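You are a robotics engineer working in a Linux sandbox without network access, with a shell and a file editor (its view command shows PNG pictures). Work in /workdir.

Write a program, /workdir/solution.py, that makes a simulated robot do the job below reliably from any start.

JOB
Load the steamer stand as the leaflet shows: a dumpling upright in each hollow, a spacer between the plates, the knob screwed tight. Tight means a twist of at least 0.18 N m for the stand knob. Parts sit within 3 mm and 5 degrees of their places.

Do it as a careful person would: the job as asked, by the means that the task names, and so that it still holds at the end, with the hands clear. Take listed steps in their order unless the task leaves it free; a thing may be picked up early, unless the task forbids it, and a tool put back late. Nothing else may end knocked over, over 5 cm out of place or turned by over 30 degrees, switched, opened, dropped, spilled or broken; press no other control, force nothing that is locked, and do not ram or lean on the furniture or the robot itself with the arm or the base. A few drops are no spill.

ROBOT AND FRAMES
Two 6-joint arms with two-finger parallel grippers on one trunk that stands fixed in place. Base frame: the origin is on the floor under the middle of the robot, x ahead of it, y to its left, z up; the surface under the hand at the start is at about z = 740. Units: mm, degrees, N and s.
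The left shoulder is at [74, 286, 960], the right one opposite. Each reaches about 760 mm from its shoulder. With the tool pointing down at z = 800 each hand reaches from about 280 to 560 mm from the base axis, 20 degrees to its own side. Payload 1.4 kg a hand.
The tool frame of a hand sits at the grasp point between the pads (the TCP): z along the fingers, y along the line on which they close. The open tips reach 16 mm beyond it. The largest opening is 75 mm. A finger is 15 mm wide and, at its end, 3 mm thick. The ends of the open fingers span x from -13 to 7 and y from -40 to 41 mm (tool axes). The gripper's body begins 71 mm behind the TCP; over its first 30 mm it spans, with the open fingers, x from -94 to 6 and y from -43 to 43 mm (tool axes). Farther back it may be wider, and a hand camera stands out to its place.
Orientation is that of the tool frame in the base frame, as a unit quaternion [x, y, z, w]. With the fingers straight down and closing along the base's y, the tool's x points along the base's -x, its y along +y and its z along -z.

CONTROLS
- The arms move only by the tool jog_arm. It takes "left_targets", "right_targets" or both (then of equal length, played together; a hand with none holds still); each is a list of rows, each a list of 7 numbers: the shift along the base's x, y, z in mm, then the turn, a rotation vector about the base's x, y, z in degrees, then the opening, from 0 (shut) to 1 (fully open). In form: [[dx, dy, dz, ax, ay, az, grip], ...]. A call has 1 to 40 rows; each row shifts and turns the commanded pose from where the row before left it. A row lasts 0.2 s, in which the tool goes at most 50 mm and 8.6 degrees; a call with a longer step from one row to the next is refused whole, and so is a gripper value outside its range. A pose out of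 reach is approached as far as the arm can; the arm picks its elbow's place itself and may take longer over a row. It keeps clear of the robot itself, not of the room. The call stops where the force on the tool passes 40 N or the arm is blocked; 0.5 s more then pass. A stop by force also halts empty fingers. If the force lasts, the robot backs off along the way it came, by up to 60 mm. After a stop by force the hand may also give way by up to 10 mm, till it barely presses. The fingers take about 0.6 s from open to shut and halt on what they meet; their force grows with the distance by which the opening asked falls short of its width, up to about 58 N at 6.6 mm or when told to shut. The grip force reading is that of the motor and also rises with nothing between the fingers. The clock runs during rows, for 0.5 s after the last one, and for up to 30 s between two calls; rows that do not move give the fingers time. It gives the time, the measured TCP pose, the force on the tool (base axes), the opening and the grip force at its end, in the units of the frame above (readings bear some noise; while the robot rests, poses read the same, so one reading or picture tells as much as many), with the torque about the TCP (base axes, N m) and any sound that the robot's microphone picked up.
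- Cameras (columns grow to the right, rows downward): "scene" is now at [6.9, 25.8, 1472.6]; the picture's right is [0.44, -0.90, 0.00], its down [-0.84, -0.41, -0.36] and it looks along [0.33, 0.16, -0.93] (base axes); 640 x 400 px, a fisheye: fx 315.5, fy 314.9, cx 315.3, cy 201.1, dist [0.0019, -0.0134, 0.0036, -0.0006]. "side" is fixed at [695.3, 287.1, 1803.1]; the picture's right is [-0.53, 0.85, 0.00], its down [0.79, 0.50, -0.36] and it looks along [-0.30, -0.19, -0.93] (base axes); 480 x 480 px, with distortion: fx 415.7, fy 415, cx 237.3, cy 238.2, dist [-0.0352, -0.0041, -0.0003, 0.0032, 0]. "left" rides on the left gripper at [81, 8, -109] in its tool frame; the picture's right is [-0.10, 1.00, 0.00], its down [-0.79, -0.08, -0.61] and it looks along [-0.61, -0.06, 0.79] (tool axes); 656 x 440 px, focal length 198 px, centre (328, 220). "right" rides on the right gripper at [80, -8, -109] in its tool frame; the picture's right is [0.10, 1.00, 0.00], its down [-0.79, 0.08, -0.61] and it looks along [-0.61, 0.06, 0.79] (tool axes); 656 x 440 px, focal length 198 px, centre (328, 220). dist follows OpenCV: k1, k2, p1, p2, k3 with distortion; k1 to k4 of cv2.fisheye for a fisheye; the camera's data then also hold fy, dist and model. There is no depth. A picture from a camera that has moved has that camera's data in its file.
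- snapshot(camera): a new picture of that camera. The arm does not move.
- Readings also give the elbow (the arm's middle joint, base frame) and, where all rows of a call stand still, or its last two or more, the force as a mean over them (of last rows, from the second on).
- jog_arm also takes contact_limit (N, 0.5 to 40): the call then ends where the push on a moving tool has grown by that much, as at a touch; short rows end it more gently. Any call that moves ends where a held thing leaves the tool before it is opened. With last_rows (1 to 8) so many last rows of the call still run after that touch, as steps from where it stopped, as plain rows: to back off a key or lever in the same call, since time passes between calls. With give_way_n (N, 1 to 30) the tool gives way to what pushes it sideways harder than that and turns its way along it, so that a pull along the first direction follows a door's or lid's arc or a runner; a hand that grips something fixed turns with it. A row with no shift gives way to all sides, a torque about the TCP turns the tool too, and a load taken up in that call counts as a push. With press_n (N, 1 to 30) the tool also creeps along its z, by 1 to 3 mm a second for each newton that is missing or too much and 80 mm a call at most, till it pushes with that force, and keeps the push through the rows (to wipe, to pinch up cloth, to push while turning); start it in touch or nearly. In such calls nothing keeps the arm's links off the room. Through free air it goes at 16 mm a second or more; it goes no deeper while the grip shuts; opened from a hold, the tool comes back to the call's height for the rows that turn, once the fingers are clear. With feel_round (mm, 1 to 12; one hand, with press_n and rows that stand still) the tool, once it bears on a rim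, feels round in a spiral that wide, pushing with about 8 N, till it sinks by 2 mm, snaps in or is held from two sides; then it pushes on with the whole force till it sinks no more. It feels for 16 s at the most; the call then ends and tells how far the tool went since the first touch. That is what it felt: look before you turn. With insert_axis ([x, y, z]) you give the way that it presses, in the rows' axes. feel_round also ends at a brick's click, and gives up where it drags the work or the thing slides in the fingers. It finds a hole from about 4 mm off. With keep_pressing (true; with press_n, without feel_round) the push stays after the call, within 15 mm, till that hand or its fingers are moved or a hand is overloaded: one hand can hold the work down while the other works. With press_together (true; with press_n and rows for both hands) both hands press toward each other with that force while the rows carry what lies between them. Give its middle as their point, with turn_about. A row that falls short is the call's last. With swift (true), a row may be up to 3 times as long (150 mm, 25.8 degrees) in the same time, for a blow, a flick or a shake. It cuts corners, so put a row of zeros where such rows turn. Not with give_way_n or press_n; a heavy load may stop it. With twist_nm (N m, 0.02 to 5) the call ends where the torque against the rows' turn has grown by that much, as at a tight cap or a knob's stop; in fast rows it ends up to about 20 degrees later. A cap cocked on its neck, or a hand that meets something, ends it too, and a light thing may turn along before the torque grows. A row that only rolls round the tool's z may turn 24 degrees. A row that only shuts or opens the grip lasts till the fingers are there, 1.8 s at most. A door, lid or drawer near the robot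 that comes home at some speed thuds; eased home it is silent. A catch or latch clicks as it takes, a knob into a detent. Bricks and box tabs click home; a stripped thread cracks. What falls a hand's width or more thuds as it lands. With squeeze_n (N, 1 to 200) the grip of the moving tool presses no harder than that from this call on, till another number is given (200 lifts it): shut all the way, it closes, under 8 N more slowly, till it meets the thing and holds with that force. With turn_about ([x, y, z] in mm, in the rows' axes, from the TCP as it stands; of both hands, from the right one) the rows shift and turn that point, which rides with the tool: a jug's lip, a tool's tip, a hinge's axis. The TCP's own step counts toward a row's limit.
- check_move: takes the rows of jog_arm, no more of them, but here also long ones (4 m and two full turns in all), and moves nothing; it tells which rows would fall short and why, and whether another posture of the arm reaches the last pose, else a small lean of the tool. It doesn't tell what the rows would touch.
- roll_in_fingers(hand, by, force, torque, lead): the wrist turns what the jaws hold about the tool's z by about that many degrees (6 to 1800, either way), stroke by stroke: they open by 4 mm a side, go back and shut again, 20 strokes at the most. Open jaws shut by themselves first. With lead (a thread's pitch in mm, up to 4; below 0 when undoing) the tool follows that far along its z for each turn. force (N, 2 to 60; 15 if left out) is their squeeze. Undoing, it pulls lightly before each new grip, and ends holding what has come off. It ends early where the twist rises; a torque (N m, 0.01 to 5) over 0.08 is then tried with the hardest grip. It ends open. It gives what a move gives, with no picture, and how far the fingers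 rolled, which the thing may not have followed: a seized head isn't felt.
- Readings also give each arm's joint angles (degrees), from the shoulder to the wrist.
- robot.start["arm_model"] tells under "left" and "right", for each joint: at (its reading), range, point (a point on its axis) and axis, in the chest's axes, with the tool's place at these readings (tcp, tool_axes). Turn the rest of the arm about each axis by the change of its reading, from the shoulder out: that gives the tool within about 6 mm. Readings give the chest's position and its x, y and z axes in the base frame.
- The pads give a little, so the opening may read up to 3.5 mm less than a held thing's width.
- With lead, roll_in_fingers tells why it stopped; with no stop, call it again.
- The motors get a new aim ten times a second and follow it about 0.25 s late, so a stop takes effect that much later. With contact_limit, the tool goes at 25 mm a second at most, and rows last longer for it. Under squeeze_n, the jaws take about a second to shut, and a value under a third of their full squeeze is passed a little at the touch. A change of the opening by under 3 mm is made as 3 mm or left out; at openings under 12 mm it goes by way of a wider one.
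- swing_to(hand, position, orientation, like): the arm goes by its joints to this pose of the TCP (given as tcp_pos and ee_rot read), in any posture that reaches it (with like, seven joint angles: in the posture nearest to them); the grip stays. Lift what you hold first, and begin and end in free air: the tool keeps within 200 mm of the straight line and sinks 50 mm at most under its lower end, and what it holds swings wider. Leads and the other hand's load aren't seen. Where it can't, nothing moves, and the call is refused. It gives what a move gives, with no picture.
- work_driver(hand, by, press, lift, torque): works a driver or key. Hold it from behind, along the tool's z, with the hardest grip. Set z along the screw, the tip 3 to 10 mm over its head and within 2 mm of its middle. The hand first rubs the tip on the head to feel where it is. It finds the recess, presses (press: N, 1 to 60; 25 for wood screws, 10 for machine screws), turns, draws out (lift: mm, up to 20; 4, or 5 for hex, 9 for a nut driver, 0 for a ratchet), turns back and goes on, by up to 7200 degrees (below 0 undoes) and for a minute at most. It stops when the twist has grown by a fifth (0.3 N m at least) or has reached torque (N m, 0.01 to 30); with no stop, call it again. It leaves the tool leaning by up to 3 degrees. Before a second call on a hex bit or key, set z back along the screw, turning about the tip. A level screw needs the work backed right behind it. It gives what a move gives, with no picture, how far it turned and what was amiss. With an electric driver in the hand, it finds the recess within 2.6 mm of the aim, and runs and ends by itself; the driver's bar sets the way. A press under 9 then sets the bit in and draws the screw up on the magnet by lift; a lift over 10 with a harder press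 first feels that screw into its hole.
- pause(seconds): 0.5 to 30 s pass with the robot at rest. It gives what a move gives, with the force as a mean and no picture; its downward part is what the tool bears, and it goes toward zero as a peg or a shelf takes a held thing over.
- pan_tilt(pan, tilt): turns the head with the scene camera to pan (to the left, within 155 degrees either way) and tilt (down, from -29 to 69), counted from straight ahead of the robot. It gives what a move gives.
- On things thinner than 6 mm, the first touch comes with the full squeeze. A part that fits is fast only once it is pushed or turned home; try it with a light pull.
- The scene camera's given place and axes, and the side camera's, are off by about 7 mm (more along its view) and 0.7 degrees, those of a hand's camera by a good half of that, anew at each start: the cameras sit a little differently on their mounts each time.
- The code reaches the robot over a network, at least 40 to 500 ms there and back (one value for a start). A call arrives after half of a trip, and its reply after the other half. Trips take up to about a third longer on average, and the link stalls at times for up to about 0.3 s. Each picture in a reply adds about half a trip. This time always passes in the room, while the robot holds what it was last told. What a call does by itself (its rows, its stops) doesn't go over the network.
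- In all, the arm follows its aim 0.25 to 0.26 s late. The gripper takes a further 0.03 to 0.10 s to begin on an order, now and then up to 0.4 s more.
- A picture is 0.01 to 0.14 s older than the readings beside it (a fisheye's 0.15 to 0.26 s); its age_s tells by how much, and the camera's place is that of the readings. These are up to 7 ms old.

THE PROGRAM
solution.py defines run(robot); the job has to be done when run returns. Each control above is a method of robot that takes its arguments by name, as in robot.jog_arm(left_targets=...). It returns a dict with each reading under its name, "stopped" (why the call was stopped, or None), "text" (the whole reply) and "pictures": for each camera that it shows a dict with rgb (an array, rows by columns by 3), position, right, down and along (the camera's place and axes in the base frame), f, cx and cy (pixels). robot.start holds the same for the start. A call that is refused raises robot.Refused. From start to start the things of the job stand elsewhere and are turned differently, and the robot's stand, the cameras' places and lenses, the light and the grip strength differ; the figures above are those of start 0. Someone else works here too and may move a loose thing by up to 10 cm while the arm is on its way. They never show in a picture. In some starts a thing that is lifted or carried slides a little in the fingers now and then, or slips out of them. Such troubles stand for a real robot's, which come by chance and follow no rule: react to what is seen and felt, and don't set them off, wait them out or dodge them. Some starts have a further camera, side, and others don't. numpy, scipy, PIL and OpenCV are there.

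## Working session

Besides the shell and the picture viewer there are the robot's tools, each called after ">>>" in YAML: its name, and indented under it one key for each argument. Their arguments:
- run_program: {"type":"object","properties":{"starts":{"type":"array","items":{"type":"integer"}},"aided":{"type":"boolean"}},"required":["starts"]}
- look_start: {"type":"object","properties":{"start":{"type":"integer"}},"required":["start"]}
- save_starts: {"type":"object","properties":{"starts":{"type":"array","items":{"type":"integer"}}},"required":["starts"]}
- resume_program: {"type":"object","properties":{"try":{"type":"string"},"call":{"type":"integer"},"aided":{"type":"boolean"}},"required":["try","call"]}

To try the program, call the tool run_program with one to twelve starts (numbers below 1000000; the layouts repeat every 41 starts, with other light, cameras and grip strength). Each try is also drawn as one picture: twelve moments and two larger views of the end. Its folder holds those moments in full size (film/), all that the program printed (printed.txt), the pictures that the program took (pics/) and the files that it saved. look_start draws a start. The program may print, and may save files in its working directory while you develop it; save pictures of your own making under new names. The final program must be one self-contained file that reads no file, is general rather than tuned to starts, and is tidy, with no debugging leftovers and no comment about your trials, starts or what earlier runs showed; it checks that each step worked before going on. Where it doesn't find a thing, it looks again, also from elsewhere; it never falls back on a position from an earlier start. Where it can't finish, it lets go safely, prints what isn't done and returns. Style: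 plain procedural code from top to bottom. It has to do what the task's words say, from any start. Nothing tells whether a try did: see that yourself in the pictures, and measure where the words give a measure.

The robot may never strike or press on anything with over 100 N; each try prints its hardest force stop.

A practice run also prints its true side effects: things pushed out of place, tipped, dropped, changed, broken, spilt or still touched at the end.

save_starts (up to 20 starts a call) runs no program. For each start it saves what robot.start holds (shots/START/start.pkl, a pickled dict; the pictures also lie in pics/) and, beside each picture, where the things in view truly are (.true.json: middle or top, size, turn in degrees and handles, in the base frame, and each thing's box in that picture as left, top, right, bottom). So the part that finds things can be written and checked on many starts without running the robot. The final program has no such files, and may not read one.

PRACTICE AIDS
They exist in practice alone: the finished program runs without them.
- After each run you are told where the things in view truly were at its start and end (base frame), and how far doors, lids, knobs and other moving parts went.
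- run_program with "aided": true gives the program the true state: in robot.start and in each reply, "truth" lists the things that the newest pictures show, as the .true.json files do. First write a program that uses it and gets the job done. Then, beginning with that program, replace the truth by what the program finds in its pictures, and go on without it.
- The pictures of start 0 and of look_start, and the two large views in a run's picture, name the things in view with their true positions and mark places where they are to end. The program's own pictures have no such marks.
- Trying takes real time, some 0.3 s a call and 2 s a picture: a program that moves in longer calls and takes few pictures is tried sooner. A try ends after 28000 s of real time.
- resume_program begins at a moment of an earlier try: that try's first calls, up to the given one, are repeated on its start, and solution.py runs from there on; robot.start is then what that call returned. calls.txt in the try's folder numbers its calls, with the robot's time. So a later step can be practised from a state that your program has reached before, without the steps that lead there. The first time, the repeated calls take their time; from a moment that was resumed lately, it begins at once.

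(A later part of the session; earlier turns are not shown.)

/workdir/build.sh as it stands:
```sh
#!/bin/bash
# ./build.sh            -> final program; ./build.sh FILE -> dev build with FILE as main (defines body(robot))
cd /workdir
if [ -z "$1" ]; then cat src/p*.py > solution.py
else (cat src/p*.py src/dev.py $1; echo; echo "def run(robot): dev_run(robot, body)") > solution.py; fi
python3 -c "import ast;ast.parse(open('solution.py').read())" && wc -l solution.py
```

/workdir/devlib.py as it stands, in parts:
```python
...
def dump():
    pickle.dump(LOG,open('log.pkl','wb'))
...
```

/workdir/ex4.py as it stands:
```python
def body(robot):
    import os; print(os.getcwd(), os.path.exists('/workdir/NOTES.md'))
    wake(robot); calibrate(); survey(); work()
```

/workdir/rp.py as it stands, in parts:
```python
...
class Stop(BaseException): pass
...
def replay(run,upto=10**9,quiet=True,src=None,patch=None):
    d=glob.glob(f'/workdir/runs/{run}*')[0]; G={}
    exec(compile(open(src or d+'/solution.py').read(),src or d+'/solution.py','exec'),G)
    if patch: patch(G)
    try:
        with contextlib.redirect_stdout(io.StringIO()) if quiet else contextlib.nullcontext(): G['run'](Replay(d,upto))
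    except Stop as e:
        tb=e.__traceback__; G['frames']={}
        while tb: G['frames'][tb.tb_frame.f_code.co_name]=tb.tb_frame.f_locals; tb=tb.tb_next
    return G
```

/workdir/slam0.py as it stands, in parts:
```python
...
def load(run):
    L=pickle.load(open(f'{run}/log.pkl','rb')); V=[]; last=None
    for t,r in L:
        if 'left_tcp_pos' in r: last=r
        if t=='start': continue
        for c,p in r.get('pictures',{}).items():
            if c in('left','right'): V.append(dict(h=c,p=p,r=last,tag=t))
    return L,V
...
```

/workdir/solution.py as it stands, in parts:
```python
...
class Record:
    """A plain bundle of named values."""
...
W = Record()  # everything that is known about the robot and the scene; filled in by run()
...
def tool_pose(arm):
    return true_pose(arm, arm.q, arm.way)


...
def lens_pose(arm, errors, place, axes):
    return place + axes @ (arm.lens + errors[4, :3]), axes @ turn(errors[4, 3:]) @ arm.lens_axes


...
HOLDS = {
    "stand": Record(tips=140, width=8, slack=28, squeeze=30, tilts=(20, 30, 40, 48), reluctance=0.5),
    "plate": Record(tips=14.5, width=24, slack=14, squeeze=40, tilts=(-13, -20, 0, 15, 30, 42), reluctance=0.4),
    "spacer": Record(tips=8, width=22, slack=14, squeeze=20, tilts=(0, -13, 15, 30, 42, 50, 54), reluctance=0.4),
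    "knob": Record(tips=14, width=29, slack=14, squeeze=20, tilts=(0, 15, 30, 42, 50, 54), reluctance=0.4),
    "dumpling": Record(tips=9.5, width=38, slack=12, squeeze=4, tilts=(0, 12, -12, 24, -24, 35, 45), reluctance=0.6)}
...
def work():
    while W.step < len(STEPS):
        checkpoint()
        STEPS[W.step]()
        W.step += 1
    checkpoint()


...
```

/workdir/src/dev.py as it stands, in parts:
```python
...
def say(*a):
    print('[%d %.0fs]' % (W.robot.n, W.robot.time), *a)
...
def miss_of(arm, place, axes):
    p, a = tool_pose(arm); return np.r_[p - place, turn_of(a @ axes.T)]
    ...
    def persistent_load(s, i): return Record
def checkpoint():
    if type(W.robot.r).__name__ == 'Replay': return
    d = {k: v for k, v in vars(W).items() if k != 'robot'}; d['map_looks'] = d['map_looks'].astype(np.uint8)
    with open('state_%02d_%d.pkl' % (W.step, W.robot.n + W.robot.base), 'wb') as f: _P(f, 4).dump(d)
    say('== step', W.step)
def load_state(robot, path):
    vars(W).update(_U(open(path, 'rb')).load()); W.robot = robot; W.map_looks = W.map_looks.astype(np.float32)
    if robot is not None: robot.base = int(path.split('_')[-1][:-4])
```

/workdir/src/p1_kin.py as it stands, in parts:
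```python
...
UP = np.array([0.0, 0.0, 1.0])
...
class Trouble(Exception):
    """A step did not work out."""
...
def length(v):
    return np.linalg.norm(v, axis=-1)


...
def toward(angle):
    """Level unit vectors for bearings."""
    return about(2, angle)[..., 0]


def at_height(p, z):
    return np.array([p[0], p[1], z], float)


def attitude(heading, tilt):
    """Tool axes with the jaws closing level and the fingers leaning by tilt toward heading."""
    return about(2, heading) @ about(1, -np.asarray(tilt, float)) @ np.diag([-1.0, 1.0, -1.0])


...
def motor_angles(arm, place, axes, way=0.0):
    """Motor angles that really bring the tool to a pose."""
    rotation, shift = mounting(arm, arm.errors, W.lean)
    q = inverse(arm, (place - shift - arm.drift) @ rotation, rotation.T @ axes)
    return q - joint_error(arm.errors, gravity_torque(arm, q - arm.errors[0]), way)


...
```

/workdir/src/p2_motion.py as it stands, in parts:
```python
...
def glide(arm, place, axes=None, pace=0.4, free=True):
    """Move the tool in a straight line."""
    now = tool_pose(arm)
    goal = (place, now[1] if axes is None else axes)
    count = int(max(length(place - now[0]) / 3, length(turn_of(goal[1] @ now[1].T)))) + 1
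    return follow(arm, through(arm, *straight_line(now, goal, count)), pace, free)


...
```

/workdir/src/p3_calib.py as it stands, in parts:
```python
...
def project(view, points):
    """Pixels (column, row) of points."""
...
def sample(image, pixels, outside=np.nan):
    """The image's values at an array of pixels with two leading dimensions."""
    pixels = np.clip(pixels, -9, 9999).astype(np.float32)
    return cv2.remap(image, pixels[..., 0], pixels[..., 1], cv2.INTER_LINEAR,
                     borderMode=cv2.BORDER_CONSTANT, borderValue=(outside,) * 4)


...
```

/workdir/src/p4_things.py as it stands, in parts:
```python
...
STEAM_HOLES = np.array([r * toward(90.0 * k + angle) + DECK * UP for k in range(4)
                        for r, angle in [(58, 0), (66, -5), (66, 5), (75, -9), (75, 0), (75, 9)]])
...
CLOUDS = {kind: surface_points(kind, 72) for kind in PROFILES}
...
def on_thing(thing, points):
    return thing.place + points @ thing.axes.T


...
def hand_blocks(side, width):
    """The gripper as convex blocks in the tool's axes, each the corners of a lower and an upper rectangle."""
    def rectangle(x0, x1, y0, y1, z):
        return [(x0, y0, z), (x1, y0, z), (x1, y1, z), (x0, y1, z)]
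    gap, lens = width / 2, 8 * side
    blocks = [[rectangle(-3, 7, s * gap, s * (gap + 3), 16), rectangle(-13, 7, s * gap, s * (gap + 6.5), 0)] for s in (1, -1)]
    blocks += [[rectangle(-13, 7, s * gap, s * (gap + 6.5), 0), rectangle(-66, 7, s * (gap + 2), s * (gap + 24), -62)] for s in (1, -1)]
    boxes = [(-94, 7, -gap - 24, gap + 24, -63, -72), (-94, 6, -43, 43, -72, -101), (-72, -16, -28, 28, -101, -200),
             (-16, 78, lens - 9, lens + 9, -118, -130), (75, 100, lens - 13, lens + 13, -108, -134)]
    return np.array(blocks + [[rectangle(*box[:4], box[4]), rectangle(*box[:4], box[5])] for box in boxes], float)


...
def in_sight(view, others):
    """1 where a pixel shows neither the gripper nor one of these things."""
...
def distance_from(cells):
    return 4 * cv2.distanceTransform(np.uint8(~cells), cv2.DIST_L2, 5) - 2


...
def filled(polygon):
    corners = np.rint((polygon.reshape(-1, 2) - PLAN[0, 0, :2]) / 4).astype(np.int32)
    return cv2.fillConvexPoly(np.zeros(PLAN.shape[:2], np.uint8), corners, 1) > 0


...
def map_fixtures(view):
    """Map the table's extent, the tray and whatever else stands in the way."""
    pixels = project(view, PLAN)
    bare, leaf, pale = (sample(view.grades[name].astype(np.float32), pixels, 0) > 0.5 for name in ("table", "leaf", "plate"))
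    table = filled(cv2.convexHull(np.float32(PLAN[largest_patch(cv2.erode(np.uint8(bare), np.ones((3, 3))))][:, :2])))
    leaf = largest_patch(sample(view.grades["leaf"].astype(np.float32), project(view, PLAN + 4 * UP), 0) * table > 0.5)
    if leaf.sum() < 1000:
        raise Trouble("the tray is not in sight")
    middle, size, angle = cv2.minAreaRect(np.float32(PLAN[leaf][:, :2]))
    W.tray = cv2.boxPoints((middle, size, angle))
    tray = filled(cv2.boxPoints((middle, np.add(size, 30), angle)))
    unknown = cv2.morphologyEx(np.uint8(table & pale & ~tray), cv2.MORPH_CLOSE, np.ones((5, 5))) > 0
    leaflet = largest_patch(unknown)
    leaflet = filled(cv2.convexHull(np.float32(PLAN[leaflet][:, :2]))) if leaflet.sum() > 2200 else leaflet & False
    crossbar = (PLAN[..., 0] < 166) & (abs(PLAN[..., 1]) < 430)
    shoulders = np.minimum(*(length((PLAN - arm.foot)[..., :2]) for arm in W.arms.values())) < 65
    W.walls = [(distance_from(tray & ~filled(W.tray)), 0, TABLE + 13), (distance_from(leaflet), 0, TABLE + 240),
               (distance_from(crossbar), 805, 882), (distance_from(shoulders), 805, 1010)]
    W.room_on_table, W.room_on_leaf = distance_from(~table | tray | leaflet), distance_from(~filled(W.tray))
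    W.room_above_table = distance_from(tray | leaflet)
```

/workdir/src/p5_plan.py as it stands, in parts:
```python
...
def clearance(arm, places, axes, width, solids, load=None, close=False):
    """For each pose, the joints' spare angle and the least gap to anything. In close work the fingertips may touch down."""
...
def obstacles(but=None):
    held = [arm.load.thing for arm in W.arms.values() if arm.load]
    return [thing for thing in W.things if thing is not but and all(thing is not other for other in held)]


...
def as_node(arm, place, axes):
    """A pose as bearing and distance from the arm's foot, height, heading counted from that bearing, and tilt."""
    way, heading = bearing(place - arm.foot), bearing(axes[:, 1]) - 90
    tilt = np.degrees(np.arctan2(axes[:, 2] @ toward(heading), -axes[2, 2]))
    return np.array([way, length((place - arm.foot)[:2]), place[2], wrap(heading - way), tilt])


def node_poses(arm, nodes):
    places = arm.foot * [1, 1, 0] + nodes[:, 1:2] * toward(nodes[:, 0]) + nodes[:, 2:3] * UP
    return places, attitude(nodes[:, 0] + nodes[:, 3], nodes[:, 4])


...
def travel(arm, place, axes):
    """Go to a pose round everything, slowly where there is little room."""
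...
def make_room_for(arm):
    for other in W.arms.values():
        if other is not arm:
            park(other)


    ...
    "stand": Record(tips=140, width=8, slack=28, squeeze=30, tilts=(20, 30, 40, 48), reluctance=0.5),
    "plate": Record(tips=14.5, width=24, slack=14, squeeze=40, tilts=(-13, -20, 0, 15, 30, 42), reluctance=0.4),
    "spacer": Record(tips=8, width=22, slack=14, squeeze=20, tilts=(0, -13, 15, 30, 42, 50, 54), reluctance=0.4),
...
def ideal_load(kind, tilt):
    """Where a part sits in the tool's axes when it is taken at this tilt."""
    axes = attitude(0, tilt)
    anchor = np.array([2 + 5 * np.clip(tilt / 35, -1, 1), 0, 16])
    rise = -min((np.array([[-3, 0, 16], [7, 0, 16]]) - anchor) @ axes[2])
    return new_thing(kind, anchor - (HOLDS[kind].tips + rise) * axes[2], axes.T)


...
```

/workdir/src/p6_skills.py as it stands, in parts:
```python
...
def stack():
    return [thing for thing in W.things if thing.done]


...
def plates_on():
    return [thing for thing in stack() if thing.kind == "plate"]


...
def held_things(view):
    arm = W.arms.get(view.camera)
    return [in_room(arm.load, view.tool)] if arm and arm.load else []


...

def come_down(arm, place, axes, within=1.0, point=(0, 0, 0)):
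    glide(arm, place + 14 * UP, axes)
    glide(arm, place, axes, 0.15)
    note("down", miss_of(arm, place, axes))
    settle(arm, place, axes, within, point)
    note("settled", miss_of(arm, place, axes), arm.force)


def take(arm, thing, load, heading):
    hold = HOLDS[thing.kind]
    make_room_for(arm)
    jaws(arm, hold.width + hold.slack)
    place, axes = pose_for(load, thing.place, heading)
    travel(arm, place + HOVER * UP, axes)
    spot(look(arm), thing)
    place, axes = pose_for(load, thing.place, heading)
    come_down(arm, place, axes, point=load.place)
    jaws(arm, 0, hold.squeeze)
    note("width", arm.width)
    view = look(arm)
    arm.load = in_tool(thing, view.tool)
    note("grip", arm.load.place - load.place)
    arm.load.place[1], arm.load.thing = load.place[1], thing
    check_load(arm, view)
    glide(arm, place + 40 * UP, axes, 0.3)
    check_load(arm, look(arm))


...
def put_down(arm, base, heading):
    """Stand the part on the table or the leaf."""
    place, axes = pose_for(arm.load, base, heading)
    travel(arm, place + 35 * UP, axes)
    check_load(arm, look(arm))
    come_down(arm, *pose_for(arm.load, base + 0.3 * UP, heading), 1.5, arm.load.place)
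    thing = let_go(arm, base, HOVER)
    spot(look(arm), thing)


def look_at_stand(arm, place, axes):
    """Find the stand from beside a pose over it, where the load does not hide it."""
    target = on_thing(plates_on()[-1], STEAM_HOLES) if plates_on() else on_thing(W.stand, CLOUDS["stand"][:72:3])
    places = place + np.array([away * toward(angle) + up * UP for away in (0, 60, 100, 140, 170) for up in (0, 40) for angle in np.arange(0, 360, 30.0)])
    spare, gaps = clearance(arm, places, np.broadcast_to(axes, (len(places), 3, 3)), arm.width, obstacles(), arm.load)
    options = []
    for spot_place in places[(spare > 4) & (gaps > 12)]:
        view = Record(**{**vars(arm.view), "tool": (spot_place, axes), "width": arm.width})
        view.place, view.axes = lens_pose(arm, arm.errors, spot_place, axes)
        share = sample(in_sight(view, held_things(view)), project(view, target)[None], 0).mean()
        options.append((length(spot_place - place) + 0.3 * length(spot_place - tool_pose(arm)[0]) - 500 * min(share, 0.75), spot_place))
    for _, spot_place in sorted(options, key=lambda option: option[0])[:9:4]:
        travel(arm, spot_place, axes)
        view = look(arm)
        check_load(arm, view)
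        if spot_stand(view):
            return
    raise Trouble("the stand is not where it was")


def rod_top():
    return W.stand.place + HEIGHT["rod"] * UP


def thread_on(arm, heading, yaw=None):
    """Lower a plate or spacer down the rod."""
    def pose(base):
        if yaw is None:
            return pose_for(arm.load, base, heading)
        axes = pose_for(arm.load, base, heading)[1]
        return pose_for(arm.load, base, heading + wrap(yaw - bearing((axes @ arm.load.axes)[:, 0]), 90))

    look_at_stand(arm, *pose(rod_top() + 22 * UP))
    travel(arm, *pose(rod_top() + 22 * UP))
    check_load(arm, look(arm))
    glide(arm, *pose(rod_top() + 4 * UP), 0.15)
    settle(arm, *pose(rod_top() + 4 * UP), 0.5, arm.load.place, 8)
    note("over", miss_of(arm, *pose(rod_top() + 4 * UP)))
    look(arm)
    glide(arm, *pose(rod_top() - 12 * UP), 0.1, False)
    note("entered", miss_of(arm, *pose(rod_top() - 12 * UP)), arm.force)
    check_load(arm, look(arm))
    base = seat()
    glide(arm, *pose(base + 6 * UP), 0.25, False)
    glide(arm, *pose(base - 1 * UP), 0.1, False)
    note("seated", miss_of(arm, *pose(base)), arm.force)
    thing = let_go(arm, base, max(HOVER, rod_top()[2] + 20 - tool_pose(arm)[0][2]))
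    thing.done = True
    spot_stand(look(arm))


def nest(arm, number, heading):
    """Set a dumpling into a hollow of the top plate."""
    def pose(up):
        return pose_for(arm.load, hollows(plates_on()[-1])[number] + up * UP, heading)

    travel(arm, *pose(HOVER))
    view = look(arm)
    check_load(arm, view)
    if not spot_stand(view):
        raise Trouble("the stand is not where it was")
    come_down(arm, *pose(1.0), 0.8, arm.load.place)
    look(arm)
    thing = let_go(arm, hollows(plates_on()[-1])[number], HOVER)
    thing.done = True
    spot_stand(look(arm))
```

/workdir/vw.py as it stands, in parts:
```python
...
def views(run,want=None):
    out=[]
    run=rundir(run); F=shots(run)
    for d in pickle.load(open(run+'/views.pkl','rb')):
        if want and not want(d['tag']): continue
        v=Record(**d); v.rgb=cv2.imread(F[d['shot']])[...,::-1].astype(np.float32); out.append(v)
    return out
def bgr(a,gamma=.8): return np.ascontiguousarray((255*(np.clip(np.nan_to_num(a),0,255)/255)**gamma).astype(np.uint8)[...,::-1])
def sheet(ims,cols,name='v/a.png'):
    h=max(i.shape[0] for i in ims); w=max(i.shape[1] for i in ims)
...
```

```bash
cd /workdir && cat > off.py <<'E'
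"""offline planner test: python3 off.py STATE.pkl ... (perfect motion, no vision)"""
import sys,glob,time,traceback
src=''.join(open(f).read() for f in sorted(glob.glob('/workdir/src/p*.py')))+open('/workdir/src/dev.py').read()
exec(compile(src,'solution.py','exec'))
QUIET='-q' in sys.argv
def note(*a):
    if a[0] in ('SHIFT',) or (a[0] in ('FETCH','SCREW') and not QUIET): print('  ',W.step,*a)
def checkpoint(): pass
ROWS=[0]
def send(arm,aims,**o):
    ROWS[0]+=len(aims)+2.5
    arm.aim=np.array(aims[-1]); arm.q=arm.aim.copy(); arm.width=arm.opening; arm.force=np.zeros(3)
def trailing(arm,q,way): return 1e-6*np.asarray(way,float)+0*q
def learn_trailing(*a): pass
def settle(*a,**k): return 0
_jaws=jaws
def jaws(arm,opening,squeeze=None):
    arm.opening=opening; arm.width=opening or HOLDS[KIND[0]].width; ROWS[0]+=7; return arm.width
KIND=[None]
_take=take
def take(arm,thing,*a): KIND[0]=thing.kind; return _take(arm,thing,*a)
def look(arm):
    v=Record(camera=arm.name,rgb=np.zeros((440,656,3),'f4'),lens={},focal=np.array([198.,198]),centre=np.array([327.5,219.5]),tool=tool_pose(arm),width=arm.width,doubt=0)
    v.place,v.axes=lens_pose(arm,arm.errors,*v.tool); arm.view=v; return v
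def spot(*a): pass
def spot_stand(*a): return True
def check_load(*a): pass
if __name__=='__main__':
  for f in [a for a in sys.argv[1:] if a[0]!='-']:
    load_state(None,f); t=time.time(); ROWS[0]=0
    print(f,'stand',W.stand.place[:2].round())
    try: work()
    except Trouble as e: print('   TROUBLE',W.step,e)
    print('   cpu %.0f, motion %.0f s'%(time.time()-t,ROWS[0]/5))
E
python3 - <<'E'
from rp import *
def patch(G):
    def stop():
        G['W'].robot.r=None; G['W'].step=0
        import os; os.chdir('/workdir/v'); cp(); os.chdir('/workdir'); raise Stop()
    cp=G['checkpoint']; G['work']=stop
G=replay('012',43,False,'/workdir/solution.py',patch)
E
ls v/*.pkl; python3 off.py v/state_00_43.pkl
```

```text
/workdir True
[43 111s] == step 0
real 19 cpu 21
v/state_00_43.pkl
v/state_00_43.pkl stand [474.  24.]
   0 SHIFT stand [473.82  23.69 740.  ] -> [318.  32. 740.] right tilt 30 40.0 50.0 cost 14.4
   1 FETCH plate [345.24 217.64 740.  ] left tilt -20 26.08914216989652 70.0 cost 12.0
   2 FETCH dumpling [ 383.54 -144.29  744.  ] right tilt 0 80.0 40.0 cost 8.8
   3 FETCH dumpling [ 320.23 -217.21  744.  ] right tilt 0 20.0 120.0 cost 9.2
   4 FETCH dumpling [ 388.18 -212.21  744.  ] right tilt 0 10.0 -40.0 cost 8.9
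   5 FETCH dumpling [ 456.74 -207.79  744.  ] right tilt 0 10.0 50.0 cost 7.9
   6 FETCH spacer [ 605.88 -126.39  740.  ] right tilt 54 20.0 50.0 cost 15.8
   7 FETCH plate [516.14 317.41 740.  ] left tilt 42 6.0876992301222685 -40.0 cost 11.0Traceback (most recent call last):
  File "/workdir/off.py", line 32, in <module>
    try: work()
         ~~~~^^
  File "solution.py", line 1514, in work
    STEPS[W.step]()
    ~~~~~~~~~~~~~^^
  File "solution.py", line 1495, in add_dumpling
    number = next(n for n in range(4) if all(length(thing.place - bases[n]) > 10 for thing in stack()))
StopIteration
```

```bash
cd /workdir && python3 - <<'E'
p=open('src/p6_skills.py').read()
p=p.replace("    return [thing for thing in W.things if thing.done]","    return sorted((thing for thing in W.things if thing.done), key=lambda thing: thing.place[2])")
open('src/p6_skills.py','w').write(p)
E
python3 off.py v/state_00_43.pkl; ./build.sh ex4.py
```

```text
v/state_00_43.pkl stand [474.  24.]
   0 SHIFT stand [473.82  23.69 740.  ] -> [318.  32. 740.] right tilt 30 40.0 50.0 cost 14.4
   1 FETCH plate [345.24 217.64 740.  ] left tilt -20 26.08914216989652 70.0 cost 12.0
   2 FETCH dumpling [ 383.54 -144.29  744.  ] right tilt 0 80.0 40.0 cost 8.8
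   3 FETCH dumpling [ 320.23 -217.21  744.  ] right tilt 0 20.0 120.0 cost 9.2
   4 FETCH dumpling [ 388.18 -212.21  744.  ] right tilt 0 10.0 -40.0 cost 8.9
   5 FETCH dumpling [ 456.74 -207.79  744.  ] right tilt 0 10.0 50.0 cost 7.9
   6 FETCH spacer [ 605.88 -126.39  740.  ] right tilt 54 20.0 50.0 cost 15.8
   7 FETCH plate [516.14 317.41 740.  ] left tilt 42 6.0876992301222685 -40.0 cost 11.0
   8 FETCH dumpling [ 325.35 -284.93  744.  ] right tilt 12 0.0 30.0 cost 8.6
   9 FETCH dumpling [ 393.01 -280.46  744.  ] right tilt 12 0.0 60.0 cost 8.5
   10 FETCH dumpling [ 461.28 -275.73  744.  ] right tilt 0 0.0 130.0 cost 8.9
   11 FETCH dumpling [ 316.   -149.25  744.  ] left tilt 12 -40.0 -60.0 cost 10.5
   12 FETCH spacer [638.58 -47.77 740.  ] right tilt 42 20.0 50.0 cost 10.8
   13 FETCH plate [379.63 470.93 740.  ] left tilt 15 6.0876992301222685 -40.0 cost 10.4
   14 FETCH dumpling [ 452.49 -139.48  744.  ] right tilt 12 50.0 40.0 cost 9.9
   15 FETCH dumpling [ 397.99 -349.17  744.  ] right tilt 12 60.0 60.0 cost 9.3
   16 FETCH dumpling [ 330.38 -353.85  744.  ] right tilt 12 -30.0 30.0 cost 10.1
   17 FETCH dumpling [ 466.44 -343.84  744.  ] right tilt 12 -30.0 60.0 cost 10.1
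   cpu 44, motion 536 s
1586 solution.py
```

>>> run_program:
  starts: [0]
  aided: true

```text
start 0: the program ran to its end; ended at 183 s after 89 calls; force stops 0; side effects: steam plate is still touched; picture: runs/013_start0/film.png
truly, at the start (base frame, mm): steamer stand middle [475.0, 20.0, 824.0], turned 41.0 degrees; steamer plate middle [346.0, 215.0, 754.0], turned -90.0 degrees; rice dumpling middle [315.0, -153.0, 764.0], turned -86.0 degrees; rice dumpling middle [319.0, -221.0, 764.0], turned -49.0 degrees; rice dumpling middle [324.0, -288.0, 764.0], turned -12.0 degrees; rice dumpling middle [328.0, -356.0, 764.0], turned 25.0 degrees; brass spacer middle [636.0, -52.0, 752.0], turned -112.0 degrees; steamer plate middle [382.0, 470.0, 754.0], turned -95.0 degrees; rice dumpling middle [382.0, -148.0, 764.0], turned -49.0 degrees; rice dumpling middle [387.0, -216.0, 764.0], turned -12.0 degrees; rice dumpling middle [392.0, -284.0, 764.0], turned 25.0 degrees; rice dumpling middle [396.0, -352.0, 764.0], turned 62.0 degrees; brass spacer middle [605.0, -131.0, 752.0], turned -62.0 degrees; steamer plate middle [518.0, 315.0, 754.0], turned -50.0 degrees; rice dumpling middle [450.0, -144.0, 764.0], turned -12.0 degrees; rice dumpling middle [455.0, -211.0, 764.0], turned 25.0 degrees
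truly, at the end (base frame, mm): steamer stand middle [317.0, 28.0, 824.0], turned 52.0 degrees; steamer plate middle [316.0, 29.0, 944.0], turned -46.0 degrees; rice dumpling middle [315.0, -153.0, 764.0], turned -86.0 degrees; rice dumpling middle [319.0, -221.0, 764.0], turned -49.0 degrees; rice dumpling middle [324.0, -288.0, 764.0], turned -12.0 degrees; rice dumpling middle [328.0, -356.0, 764.0], turned 25.0 degrees; brass spacer middle [636.0, -52.0, 752.0], turned -112.0 degrees; steamer plate middle [382.0, 470.0, 754.0], turned -95.0 degrees; rice dumpling middle [382.0, -148.0, 764.0], turned -49.0 degrees; rice dumpling middle [387.0, -216.0, 764.0], turned -12.0 degrees; rice dumpling middle [392.0, -284.0, 764.0], turned 25.0 degrees; rice dumpling middle [396.0, -352.0, 764.0], turned 62.0 degrees; brass spacer middle [605.0, -131.0, 752.0], turned -62.0 degrees; steamer plate middle [518.0, 315.0, 754.0], turned -50.0 degrees; rice dumpling middle [450.0, -144.0, 764.0], turned -12.0 degrees; rice dumpling middle [455.0, -211.0, 764.0], turned 25.0 degrees
/workdir/runs/013_start0 True
[43 111s] == step 0
[43 111s] SHIFT stand [474.21  23.39 740.  ] -> [318.  32. 740.] right tilt 30 40.0 50.0 cost 14.4
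[46 121s] spot stand [475.97  24.23 740.  ] [1.76 0.84 0.  ] 0.60 0.98 doubt 0.23
[48 125s] down [-1.23 -1.42 -1.62 -0.22  0.34  0.06]
[53 129s] settled [-1.9  -1.76 -0.61  0.13 -0.06 -0.49] [2.5 1.  0.4]
[55 132s] width 7.1
[56 132s] grip [-3.15 -0.14  0.23]
[62 141s] down [ 0.56  1.13  0.25  0.15 -0.21  0.12]
[63 142s] settled [ 0.2   0.1  -0.64 -0.04 -0.07  0.2 ] [-0.2  1.1 -1.6]
[67 146s] spot stand [317.27  32.03 740.  ] [-0.73  0.03  0.  ] 0.62 0.98 doubt 0.22
[67 146s] == step 1
[67 146s] FETCH plate [344.99 217.87 740.  ] left tilt -20 26.1671595534562 70.0 cost 12.0
[71 160s] spot plate [346.15 218.84 740.  ] [1.16 0.97 0.  ] 0.78 0.98 doubt 0.12
[73 164s] down [ 1.27 -0.01  0.02  0.02  0.11  0.2 ]
[78 168s] settled [ 0.86 -0.16  0.17 -0.59 -0.01  0.15] [5.1 1.3 7.4]
[80 171s] width 22.1
[81 171s] grip [-3.73 -2.73 -1.38]
[81 171s] in hand 18 [3.92 0.22 1.33] [-0.03  0.02 -0.04]
[83 173s] in hand 18 [ 0.21 -0.02  0.07] [ 0.7  -0.08 -1.27]
[85 177s] in hand 18 [-0.31 -0.3  -0.85] [ 0.05 -0.01 -0.01]
[85 177s] stand [-0.65 -2.04  0.  ] 0.51 0.68 doubt 0.29
[87 180s] in hand 18 [0.03 0.01 0.09] [ 0.07 -0.02 -0.  ]
[87 180s] stand [-0.71 -1.34  0.  ] 0.39 0.94 doubt 0.37
[89 183s] in hand 18 [-0.05  0.02  0.12] [-0.02  0.04 -0.03]
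[89 183s] stand [0. 0. 0.] 0.00 0.00 doubt 0.36
Traceback (most recent call last):
  File "solution.py", line 1554, in dev_run
    try: body(Proxy(robot))
         ~~~~^^^^^^^^^^^^^^
  File "solution.py", line 1584, in body
    wake(robot); calibrate(); survey(); work()
                                        ~~~~^^
  File "solution.py", line 1514, in work
    STEPS[W.step]()
    ~~~~~~~~~~~~~^^
  File "solution.py", line 1485, in add_plate
    thread_on(plan.arm, plan.put, yaw)
    ~~~~~~~~~^^^^^^^^^^^^^^^^^^^^^^^^^
  File "solution.py", line 1332, in thread_on
    look_at_stand(arm, *pose(rod_top() + 22 * UP))
    ~~~~~~~~~~~~~^^^^^^^^^^^^^^^^^^^^^^^^^^^^^^^^^
  File "solution.py", line 1317, in look_at_stand
    raise Trouble("the stand is not where it was")
<run_path>.Trouble: the stand is not where it was

real 95 cpu 31
```

```bash
cd /workdir && cat > tr.py <<'E'
"""tr.py RUN FROM TO : per-call joint aims, readings"""
import sys
from rp import *
run,a,b=sys.argv[1],int(sys.argv[2]),int(sys.argv[3])
def patch(G):
    s=G['send']; W=G['W']
    def send(arm,aims,**o):
        q0,a0=arm.q.copy(),arm.aim.copy(); r=s(arm,aims,**o)
        if a<=W.robot.n<=b: print(W.robot.n,len(aims),'daim',arm.aim-a0,'dq',arm.q-q0,'lag',arm.aim-arm.q,'p',G['tool_pose'](arm)[0],'F',arm.force,file=sys.stderr)
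        return r
    G['send']=send
replay(run,b,True,None,patch)
E
python3 tr.py 013 47 82 2>&1 | grep -v "^5[6-9]\|^6"; python3 -c "
from vw import *
V=views('013')
sheet([bgr(v.rgb)[::-1,::-1] for v in V if v.call in (81,85,87,89)],2)
"
```

```text
47 5 daim [ 0.07  0.95  7.71 -6.49  0.    0.88] dq [ 0.1   0.86  6.38 -6.85 -0.22  0.05] lag [ 0.41  1.66 -0.07 -0.24 -0.51  0.13] p [472.69  21.62 908.93] F [0.1 0.1 1.5]
48 5 daim [ 0.02  0.55  2.32 -2.8   1.52  0.61] dq [ 0.01  0.73  1.72 -2.1   0.26 -0.03] lag [ 0.42  1.47  0.54 -0.94  0.74  0.77] p [472.78  21.16 895.73] F [ 0.4 -0.5  1.2]
49 1 daim [ 0.    0.    0.   -0.47  0.    0.12] dq [ 0.04  0.23 -0.28 -0.16  0.09  0.01] lag [ 0.38  1.24  0.81 -1.25  0.65  0.87] p [474.03  22.21 895.47] F [-0.1 -0.7  1.1]
50 1 daim [ 0.   -3.19  0.    0.    0.    0.17] dq [-0.02 -0.14 -0.   -0.25  0.16  0.55] lag [ 0.4  -1.81  0.81 -1.    0.49  0.5 ] p [474.92  22.73 896.28] F [ 1.9  0.9 -1. ]
51 1 daim [ 0.   -0.33  0.3   0.    0.    0.  ] dq [ 0.04 -0.2   0.17 -0.21  0.08 -0.02] lag [ 0.36 -1.94  0.94 -0.8   0.41  0.52] p [474.99  22.91 896.53] F [2.2 2.4 0.7]
52 1 daim [ 0.   -0.36  0.4   0.    0.    0.  ] dq [ 0.   -0.49  0.38  0.01  0.04 -0.01] lag [ 0.36 -1.8   0.96 -0.8   0.37  0.53] p [474.01  22.06 898.57] F [3.  1.7 0.4]
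53 1 daim [ 0.    0.    0.26 -0.2   0.    0.14] dq [-0.   -0.28  0.82 -0.33 -0.07  0.02] lag [ 0.36 -1.52  0.4  -0.67  0.44  0.65] p [472.11  20.82 896.74] F [2.5 1.  0.4]
54 2 daim [0. 0. 0. 0. 0. 0.] dq [-0.02  0.04 -0.08  0.13  0.06  0.34] lag [ 0.38 -1.56  0.48 -0.81  0.39  0.31] p [472.07  20.68 896.7 ] F [ 1.5 -0.2  0. ]
55 1 daim [0. 0. 0. 0. 0. 0.] dq [ 0.01 -0.02  0.03 -0.01  0.    0.01] lag [ 0.38 -1.54  0.45 -0.8   0.38  0.3 ] p [471.98  20.68 896.7 ] F [ 1.8  1.6 -0.5]
70 18 daim [ 65.78  59.75  -9.86   2.74 -13.18  32.73] dq [ 65.49  58.46  -8.8    2.58 -12.15  32.28] lag [ 0.18  1.13 -0.92 -0.37 -0.84  0.64] p [345.2  220.24 816.8 ] F [-1.4 -0.1  0.6]
72 5 daim [-0.68  3.9   2.68 -6.37 -0.1   0.  ] dq [-0.27  3.95  1.03 -5.8  -0.28  0.1 ] lag [-0.23  1.08  0.74 -0.94 -0.66  0.54] p [350.84 220.49 784.52] F [ 0.7  0.5 -0.1]
73 6 daim [-0.16  1.82  0.39 -2.24 -0.   -0.37] dq [-0.1   2.02  0.02 -1.95 -0.03  0.11] lag [-0.29  0.88  1.1  -1.23 -0.63  0.06] p [351.61 220.89 770.58] F [ 0.7 -1.3  1.4]
74 1 daim [ 0.    0.    0.16  0.   -0.08 -1.01] dq [ 0.02  0.02 -0.04  0.03  0.01 -0.09] lag [-0.31  0.85  1.3  -1.26 -0.72 -0.86] p [351.61 220.89 770.57] F [1.5 0.4 2.8]
75 1 daim [0.   0.   0.17 0.   0.   0.  ] dq [-0.14 -0.12  0.22 -0.2  -0.29 -0.07] lag [-0.17  0.97  1.24 -1.05 -0.44 -0.79] p [351.46 220.79 770.68] F [2.5 0.4 4.6]
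76 1 daim [ 0.    0.    0.15  0.    0.   -0.22] dq [-0.04  0.06 -0.04  0.06 -0.2  -0.32] lag [-0.12  0.91  1.43 -1.12 -0.24 -0.68] p [351.27 220.63 770.74] F [4.1 0.6 5.7]
77 1 daim [ 0.    0.    0.12  0.    0.   -0.27] dq [-0.03 -0.02  0.05 -0.06 -0.1  -0.04] lag [-0.1   0.93  1.5  -1.06 -0.14 -0.92] p [351.26 220.54 770.73] F [3.7 0.6 4.6]
78 1 daim [0.   0.   0.12 0.   1.03 0.  ] dq [-0.   -0.09  0.12 -0.11  0.14  0.03] lag [-0.09  1.02  1.5  -0.95  0.74 -0.95] p [351.19 220.73 770.73] F [5.1 1.3 7.4]
79 2 daim [0. 0. 0. 0. 0. 0.] dq [-0.1   0.01  0.57  0.39 -0.1  -0.42] lag [ 0.01  1.01  0.93 -1.35  0.84 -0.52] p [346.22 221.71 770.51] F [3.3 0.3 5.8]
80 1 daim [0. 0. 0. 0. 0. 0.] dq [0. 0. 0. 0. 0. 0.] lag [ 0.01  1.01  0.93 -1.35  0.84 -0.52] p [346.22 221.71 770.51] F [ 3.8 -0.3  5.2]
82 7 daim [ 0.84 -8.17 -4.    8.87 -0.03  1.83] dq [ 0.45 -5.28 -2.67  6.46  0.55  0.52] lag [ 0.4  -1.89 -0.41  1.06  0.26  0.79] p [353.24 220.89 812.99] F [ 0.1  0.5 -1.5]
```

View /workdir/v/a.png

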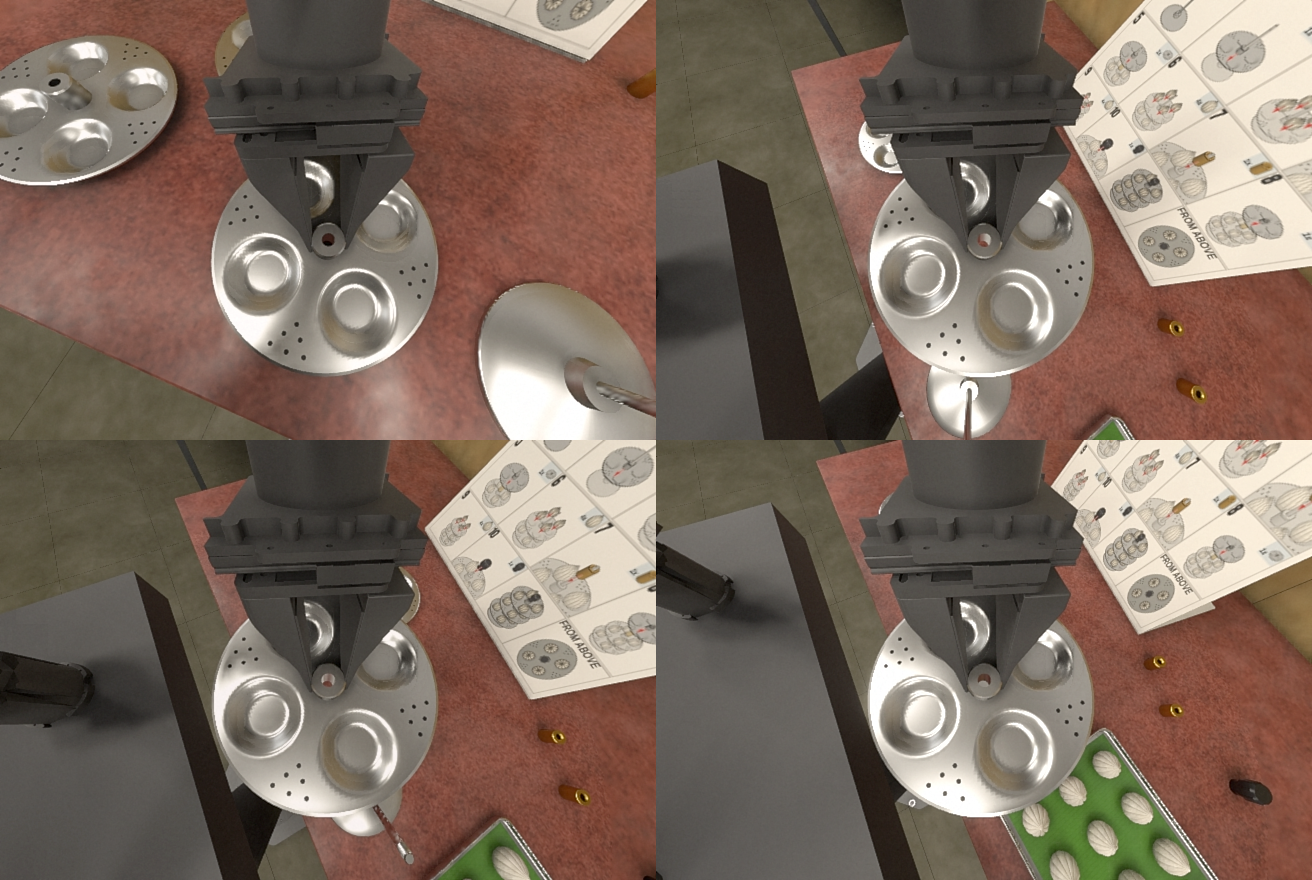

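```bash
cd /workdir && cat > ex5.py <<'E'
def body(robot):
    load_state(robot,'/workdir/runs/013_start0/state_00_43.pkl'); rng=np.random.default_rng(1); LOG=[]
    for name,spot_,hd in (('left',(345,75),-38),('right',(530,-80),25)):
        arm=W.arms[name]; make_room_for(arm); jaws(arm,36)
        if name=='left': spot_=(335,70)
        for tilt in ((-22,-12,0,12) if name=='left' else (0,15,30,45)):
            if name=='right': spot_=(520,-330) if tilt<20 else (580,-350); hd=0
            axes=attitude(hd,tilt); low=16*np.cos(np.radians(tilt))+(7 if tilt>0 else -3)*np.sin(np.radians(tilt))
            p=at_height(spot_,740+low)
            try:
                travel(arm,p+40*UP,axes); glide(arm,p+6*UP,axes,.3); look(arm)
                for k in range(2):
                    glide(arm,p-7*UP,axes,.1,False); m=miss_of(arm,p,axes); f=arm.force.copy(); v=look(arm); say(name,tilt,'touch',m[:3],v.tool[0]-p,f); glide(arm,p+8*UP,axes,.3); look(arm)
                glide(arm,p+40*UP,axes)
            except Trouble as e: say(e)
    arm=W.arms['right']; travel(arm,np.array([420,-250,900.]),attitude(0,10))
    for n in range(26):
        way=rng.uniform(-5,45); d=rng.uniform(300,480); tilt=rng.choice([0,12,24,-12]); 
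        p=at_height(arm.foot+d*toward(way),rng.uniform(850,890)); axes=attitude(way+rng.uniform(-80,80),tilt)
        if clearance(arm,np.array([p,p+45*UP]),np.array([axes,axes]),40,obstacles())[0].min()<5 or length((p-W.stand.place)[:2])<200: continue
        travel(arm,p+45*UP,axes)
        for style in rng.permutation(4):
            if style==0: glide(arm,p+14*UP,axes); glide(arm,p,axes,.15)
            if style==1: glide(arm,p+14*UP,axes); glide(arm,p,axes,.4)
            if style==2: glide(arm,p,axes,.3)
            if style==3: glide(arm,p+14*UP,axes); glide(arm,p,axes,.07)
            e=miss_of(arm,p,axes); dq=arm.q-motor_angles(arm,p,axes,arm.way); trend=motor_angles(arm,p,axes)-motor_angles(arm,p+14*UP,axes)
            q=arm.q.copy(); send(arm,[arm.aim]*3); creep=arm.q-q; e2=miss_of(arm,p,axes)
            n0=robot.n; settle(arm,p,axes,1.0); LOG.append((style,e,dq,trend,creep,e2,miss_of(arm,p,axes),robot.n-n0))
            glide(arm,p+45*UP+rng.normal(0,6,3),axes,.6); glide(arm,p+45*UP+rng.normal(0,1.5,3),axes,.6)
    _pk.dump(LOG,open('log.pkl','wb'))
    for s in range(4):
        L=[l for l in LOG if l[0]==s]; rms=lambda k:np.sqrt((np.array([l[k] for l in L])**2).mean(0))
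        print(s,len(L),'e',rms(1)[:3],'dq',rms(2),'creep',rms(4),'settled',rms(6)[:3],np.mean([l[7] for l in L]))
E
./build.sh ex5.py
```

```text
1617 solution.py
```

>>> resume_program:
  try: "013_start0"
  call: 43
  aided: true

```text
start 0: the program ran to its end; ended at 733 s after 448 calls; force stops 0; side effects: none; picture: runs/014_start0/film.png
truly, at the start (base frame, mm): steamer stand middle [475.0, 20.0, 824.0], turned 41.0 degrees; steamer plate middle [346.0, 215.0, 754.0], turned -90.0 degrees; rice dumpling middle [315.0, -153.0, 764.0], turned -86.0 degrees; rice dumpling middle [319.0, -221.0, 764.0], turned -49.0 degrees; rice dumpling middle [324.0, -288.0, 764.0], turned -12.0 degrees; rice dumpling middle [328.0, -356.0, 764.0], turned 25.0 degrees; brass spacer middle [636.0, -52.0, 752.0], turned -112.0 degrees; steamer plate middle [382.0, 470.0, 754.0], turned -95.0 degrees; rice dumpling middle [382.0, -148.0, 764.0], turned -49.0 degrees; rice dumpling middle [387.0, -216.0, 764.0], turned -12.0 degrees; rice dumpling middle [392.0, -284.0, 764.0], turned 25.0 degrees; rice dumpling middle [396.0, -352.0, 764.0], turned 62.0 degrees; brass spacer middle [605.0, -131.0, 752.0], turned -62.0 degrees; steamer plate middle [518.0, 315.0, 754.0], turned -50.0 degrees; rice dumpling middle [450.0, -144.0, 764.0], turned -12.0 degrees; rice dumpling middle [455.0, -211.0, 764.0], turned 25.0 degrees
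truly, at the end (base frame, mm): steamer stand middle [475.0, 20.0, 824.0], turned 41.0 degrees; steamer plate middle [346.0, 215.0, 754.0], turned -90.0 degrees; rice dumpling middle [315.0, -153.0, 764.0], turned -86.0 degrees; rice dumpling middle [319.0, -221.0, 764.0], turned -49.0 degrees; rice dumpling middle [324.0, -288.0, 764.0], turned -12.0 degrees; rice dumpling middle [328.0, -356.0, 764.0], turned 25.0 degrees; brass spacer middle [636.0, -52.0, 752.0], turned -112.0 degrees; steamer plate middle [382.0, 470.0, 754.0], turned -95.0 degrees; rice dumpling middle [382.0, -148.0, 764.0], turned -49.0 degrees; rice dumpling middle [387.0, -216.0, 764.0], turned -12.0 degrees; rice dumpling middle [392.0, -284.0, 764.0], turned 25.0 degrees; rice dumpling middle [396.0, -352.0, 764.0], turned 62.0 degrees; brass spacer middle [605.0, -131.0, 752.0], turned -62.0 degrees; steamer plate middle [518.0, 315.0, 754.0], turned -50.0 degrees; rice dumpling middle [450.0, -144.0, 764.0], turned -12.0 degrees; rice dumpling middle [455.0, -211.0, 764.0], turned 25.0 degrees
[6 124s] left -22 touch [-1.74  1.9   2.37] [-1.29  2.    2.66] [-0.3  1.6  5.8]
[10 128s] left -22 touch [ 0.24 -0.91  2.57] [ 0.43 -0.93  2.69] [ 0.1 -0.2  6. ]
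[18 140s] left -12 touch [-0.15 -0.39  1.93] [-0.57 -0.55  2.15] [0.8 0.6 7.5]
[22 144s] left -12 touch [ 0.57 -1.26  1.59] [ 0.32 -0.94  2.03] [ 0.7 -1.3  8.3]
[30 154s] left 0 touch [-1.05 -0.03  0.48] [-0.68  0.26  0.91] [0.7 1.4 7.6]
[34 158s] left 0 touch [0.27 0.1  0.92] [-0.33  0.07  0.87] [0.  1.6 7.4]
[42 168s] left 12 touch [-0.79 -0.31  0.84] [-0.92 -0.45  0.91] [-0.3  1.8  6.7]
[46 172s] left 12 touch [ 0.46 -0.9   1.03] [ 0.27 -0.48  0.83] [-1.6  0.2 10.1]
[56 191s] right 0 touch [-2.57  0.42 -0.99] [-2.85 -0.24 -0.44] [-5.   1.1  3.2]
[60 195s] right 0 touch [-0.64  1.04 -1.43] [-1.08  0.65 -0.49] [ 1.6 -0.2  6.6]
[68 206s] right 15 touch [-1.3  -0.26 -1.27] [-1.12 -0.63  0.08] [-1.8  0.5  6.2]
[72 210s] right 15 touch [ 0.54 -1.07 -1.03] [ 0.44 -0.54  0.27] [-1.4 -0.1  7.5]
[80 221s] right 30 touch [ 0.6   0.12 -0.47] [0.37 0.03 0.5 ] [-0.9  1.   4.7]
[84 225s] right 30 touch [-1.26  0.52 -0.99] [-0.99 -0.13  0.3 ] [-4.1  2.   5.3]
[92 235s] right 45 touch [ 0.96  0.55 -0.68] [ 0.83 -0.16 -0.41] [-3.9  1.   4.9]
[96 238s] right 45 touch [-1.58  0.27 -0.72] [-1.52 -0.18 -0.47] [-4.5  2.   7.4]
0 13 e [0.6  0.39 0.6 ] dq [0.07 0.19 0.28 0.3  0.08 0.11] creep [0.02 0.08 0.09 0.08 0.02 0.05] settled [0.81 0.4  0.71] 1.1538461538461537
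1 13 e [0.87 0.46 1.07] dq [0.05 0.16 0.31 0.28 0.13 0.12] creep [0.02 0.03 0.05 0.07 0.03 0.05] settled [0.76 0.37 0.48] 2.076923076923077
2 13 e [0.68 0.38 0.72] dq [0.08 0.18 0.23 0.24 0.1  0.19] creep [0.02 0.06 0.11 0.1  0.02 0.04] settled [0.59 0.25 0.46] 1.5384615384615385
3 13 e [0.83 0.57 0.82] dq [0.05 0.2  0.35 0.35 0.14 0.16] creep [0.02 0.04 0.09 0.1  0.05 0.01] settled [0.67 0.29 0.65] 2.0
real 179 cpu 21
```

```bash
cd /workdir
python3 - <<'E'
p=open('src/p4_things.py').read()
p=p.replace("rectangle(-3, 7, s * gap, s * (gap + 3), 16)","rectangle(-8, 7, s * gap, s * (gap + 3), 16)")
p=p.replace("W.room_on_table, W.room_on_leaf = distance_from(~table | tray | leaflet), distance_from(~filled(W.tray))\n    W.room_above_table = distance_from(tray | leaflet)","W.room_on_table = np.minimum(distance_from(~table) - 10, distance_from(tray | leaflet))\n    W.room_on_leaf = distance_from(~filled(W.tray))")
open('src/p4_things.py','w').write(p)
p=open('src/p5_plan.py').read()
p=p.replace("anchor = np.array([2 + 5 * np.clip(tilt / 35, -1, 1), 0, 16])","anchor = np.array([0.5 + 6.5 * np.clip(tilt / 35, -1, 1), 0, 16])")
p=p.replace("[[-3, 0, 16], [7, 0, 16]]","[[-8, 0, 16], [7, 0, 16]]").replace("tips=14.5","tips=15.5")
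open('src/p5_plan.py','w').write(p)
p=open('src/p6_skills.py').read()
a=p.index("def come_down"); b=p.index("def take(")
p=p[:a]+'''def come_down(arm, place, axes, within, point):
    glide(arm, place + 14 * UP, axes)
    bearing_down = arm.force[2]
    glide(arm, place, axes, 0.15)
    note("down", miss_of(arm, place, axes), arm.force)
    if arm.force[2] < bearing_down + 2.5:
        n = W.robot.n
        settle(arm, place, axes, within, point, 3)
        if W.robot.n > n: note("settled", miss_of(arm, place, axes), arm.force)


'''+p[b:]
p=p.replace("come_down(arm, place, axes, point=load.place)","come_down(arm, place, axes, 2.0, load.place)")
p=p.replace("heading), 1.5, arm.load.place)","heading), 2.5, arm.load.place)").replace("come_down(arm, *pose(1.0), 0.8, arm.load.place)","come_down(arm, *pose(1.0), 1.5, arm.load.place)")
p=p.replace("UP), 0.5, arm.load.place, 8)","UP), 0.9, arm.load.place, 6)")
a=p.index("def look_at_stand"); b=p.index("def rod_top")
p=p[:a]+'''def look_at_stand(arm, place, axes):
    """Find the stand from beside a pose over it, where the load does not hide it."""
    target = on_thing(plates_on()[-1], STEAM_HOLES) if plates_on() else on_thing(W.stand, CLOUDS["stand"][:72:3])
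    offsets = [[way, out, 0, 0, tilt] for way in range(-32, 33, 8) for out in (0, -70, 50) for tilt in (0, 15)]
    places, attitudes = node_poses(arm, as_node(arm, place, axes) + offsets)
    spare, gaps = clearance(arm, places, attitudes, arm.width, obstacles(), arm.load)
    options = []
    for n in np.flatnonzero((spare > 3) & (gaps > 12)):
        view = Record(**{**vars(arm.view), "tool": (places[n], attitudes[n]), "width": arm.width})
        view.place, view.axes = lens_pose(arm, arm.errors, *view.tool)
        share = sample(in_sight(view, held_things(view)), project(view, target)[None], 0).mean()
        detour = length(places[n] - place) + length(places[n] - tool_pose(arm)[0])
        options.append((0.5 * detour + 3 * offsets[n][4] - 700 * min(share, 0.85), n))
    for _, n in sorted(options)[:7:3]:
        travel(arm, places[n], attitudes[n])
        view = look(arm)
        check_load(arm, view)
        if spot_stand(view):
            return
    raise Trouble("the stand is not where it was")


'''+p[b:]
open('src/p6_skills.py','w').write(p)
E
cat > ex4.py <<'E'
STATE='/workdir/runs/013_start0/state_00_43.pkl'
def body(robot):
    load_state(robot,STATE); work()
E
./build.sh ex4.py
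```

```text
1591 solution.py
```

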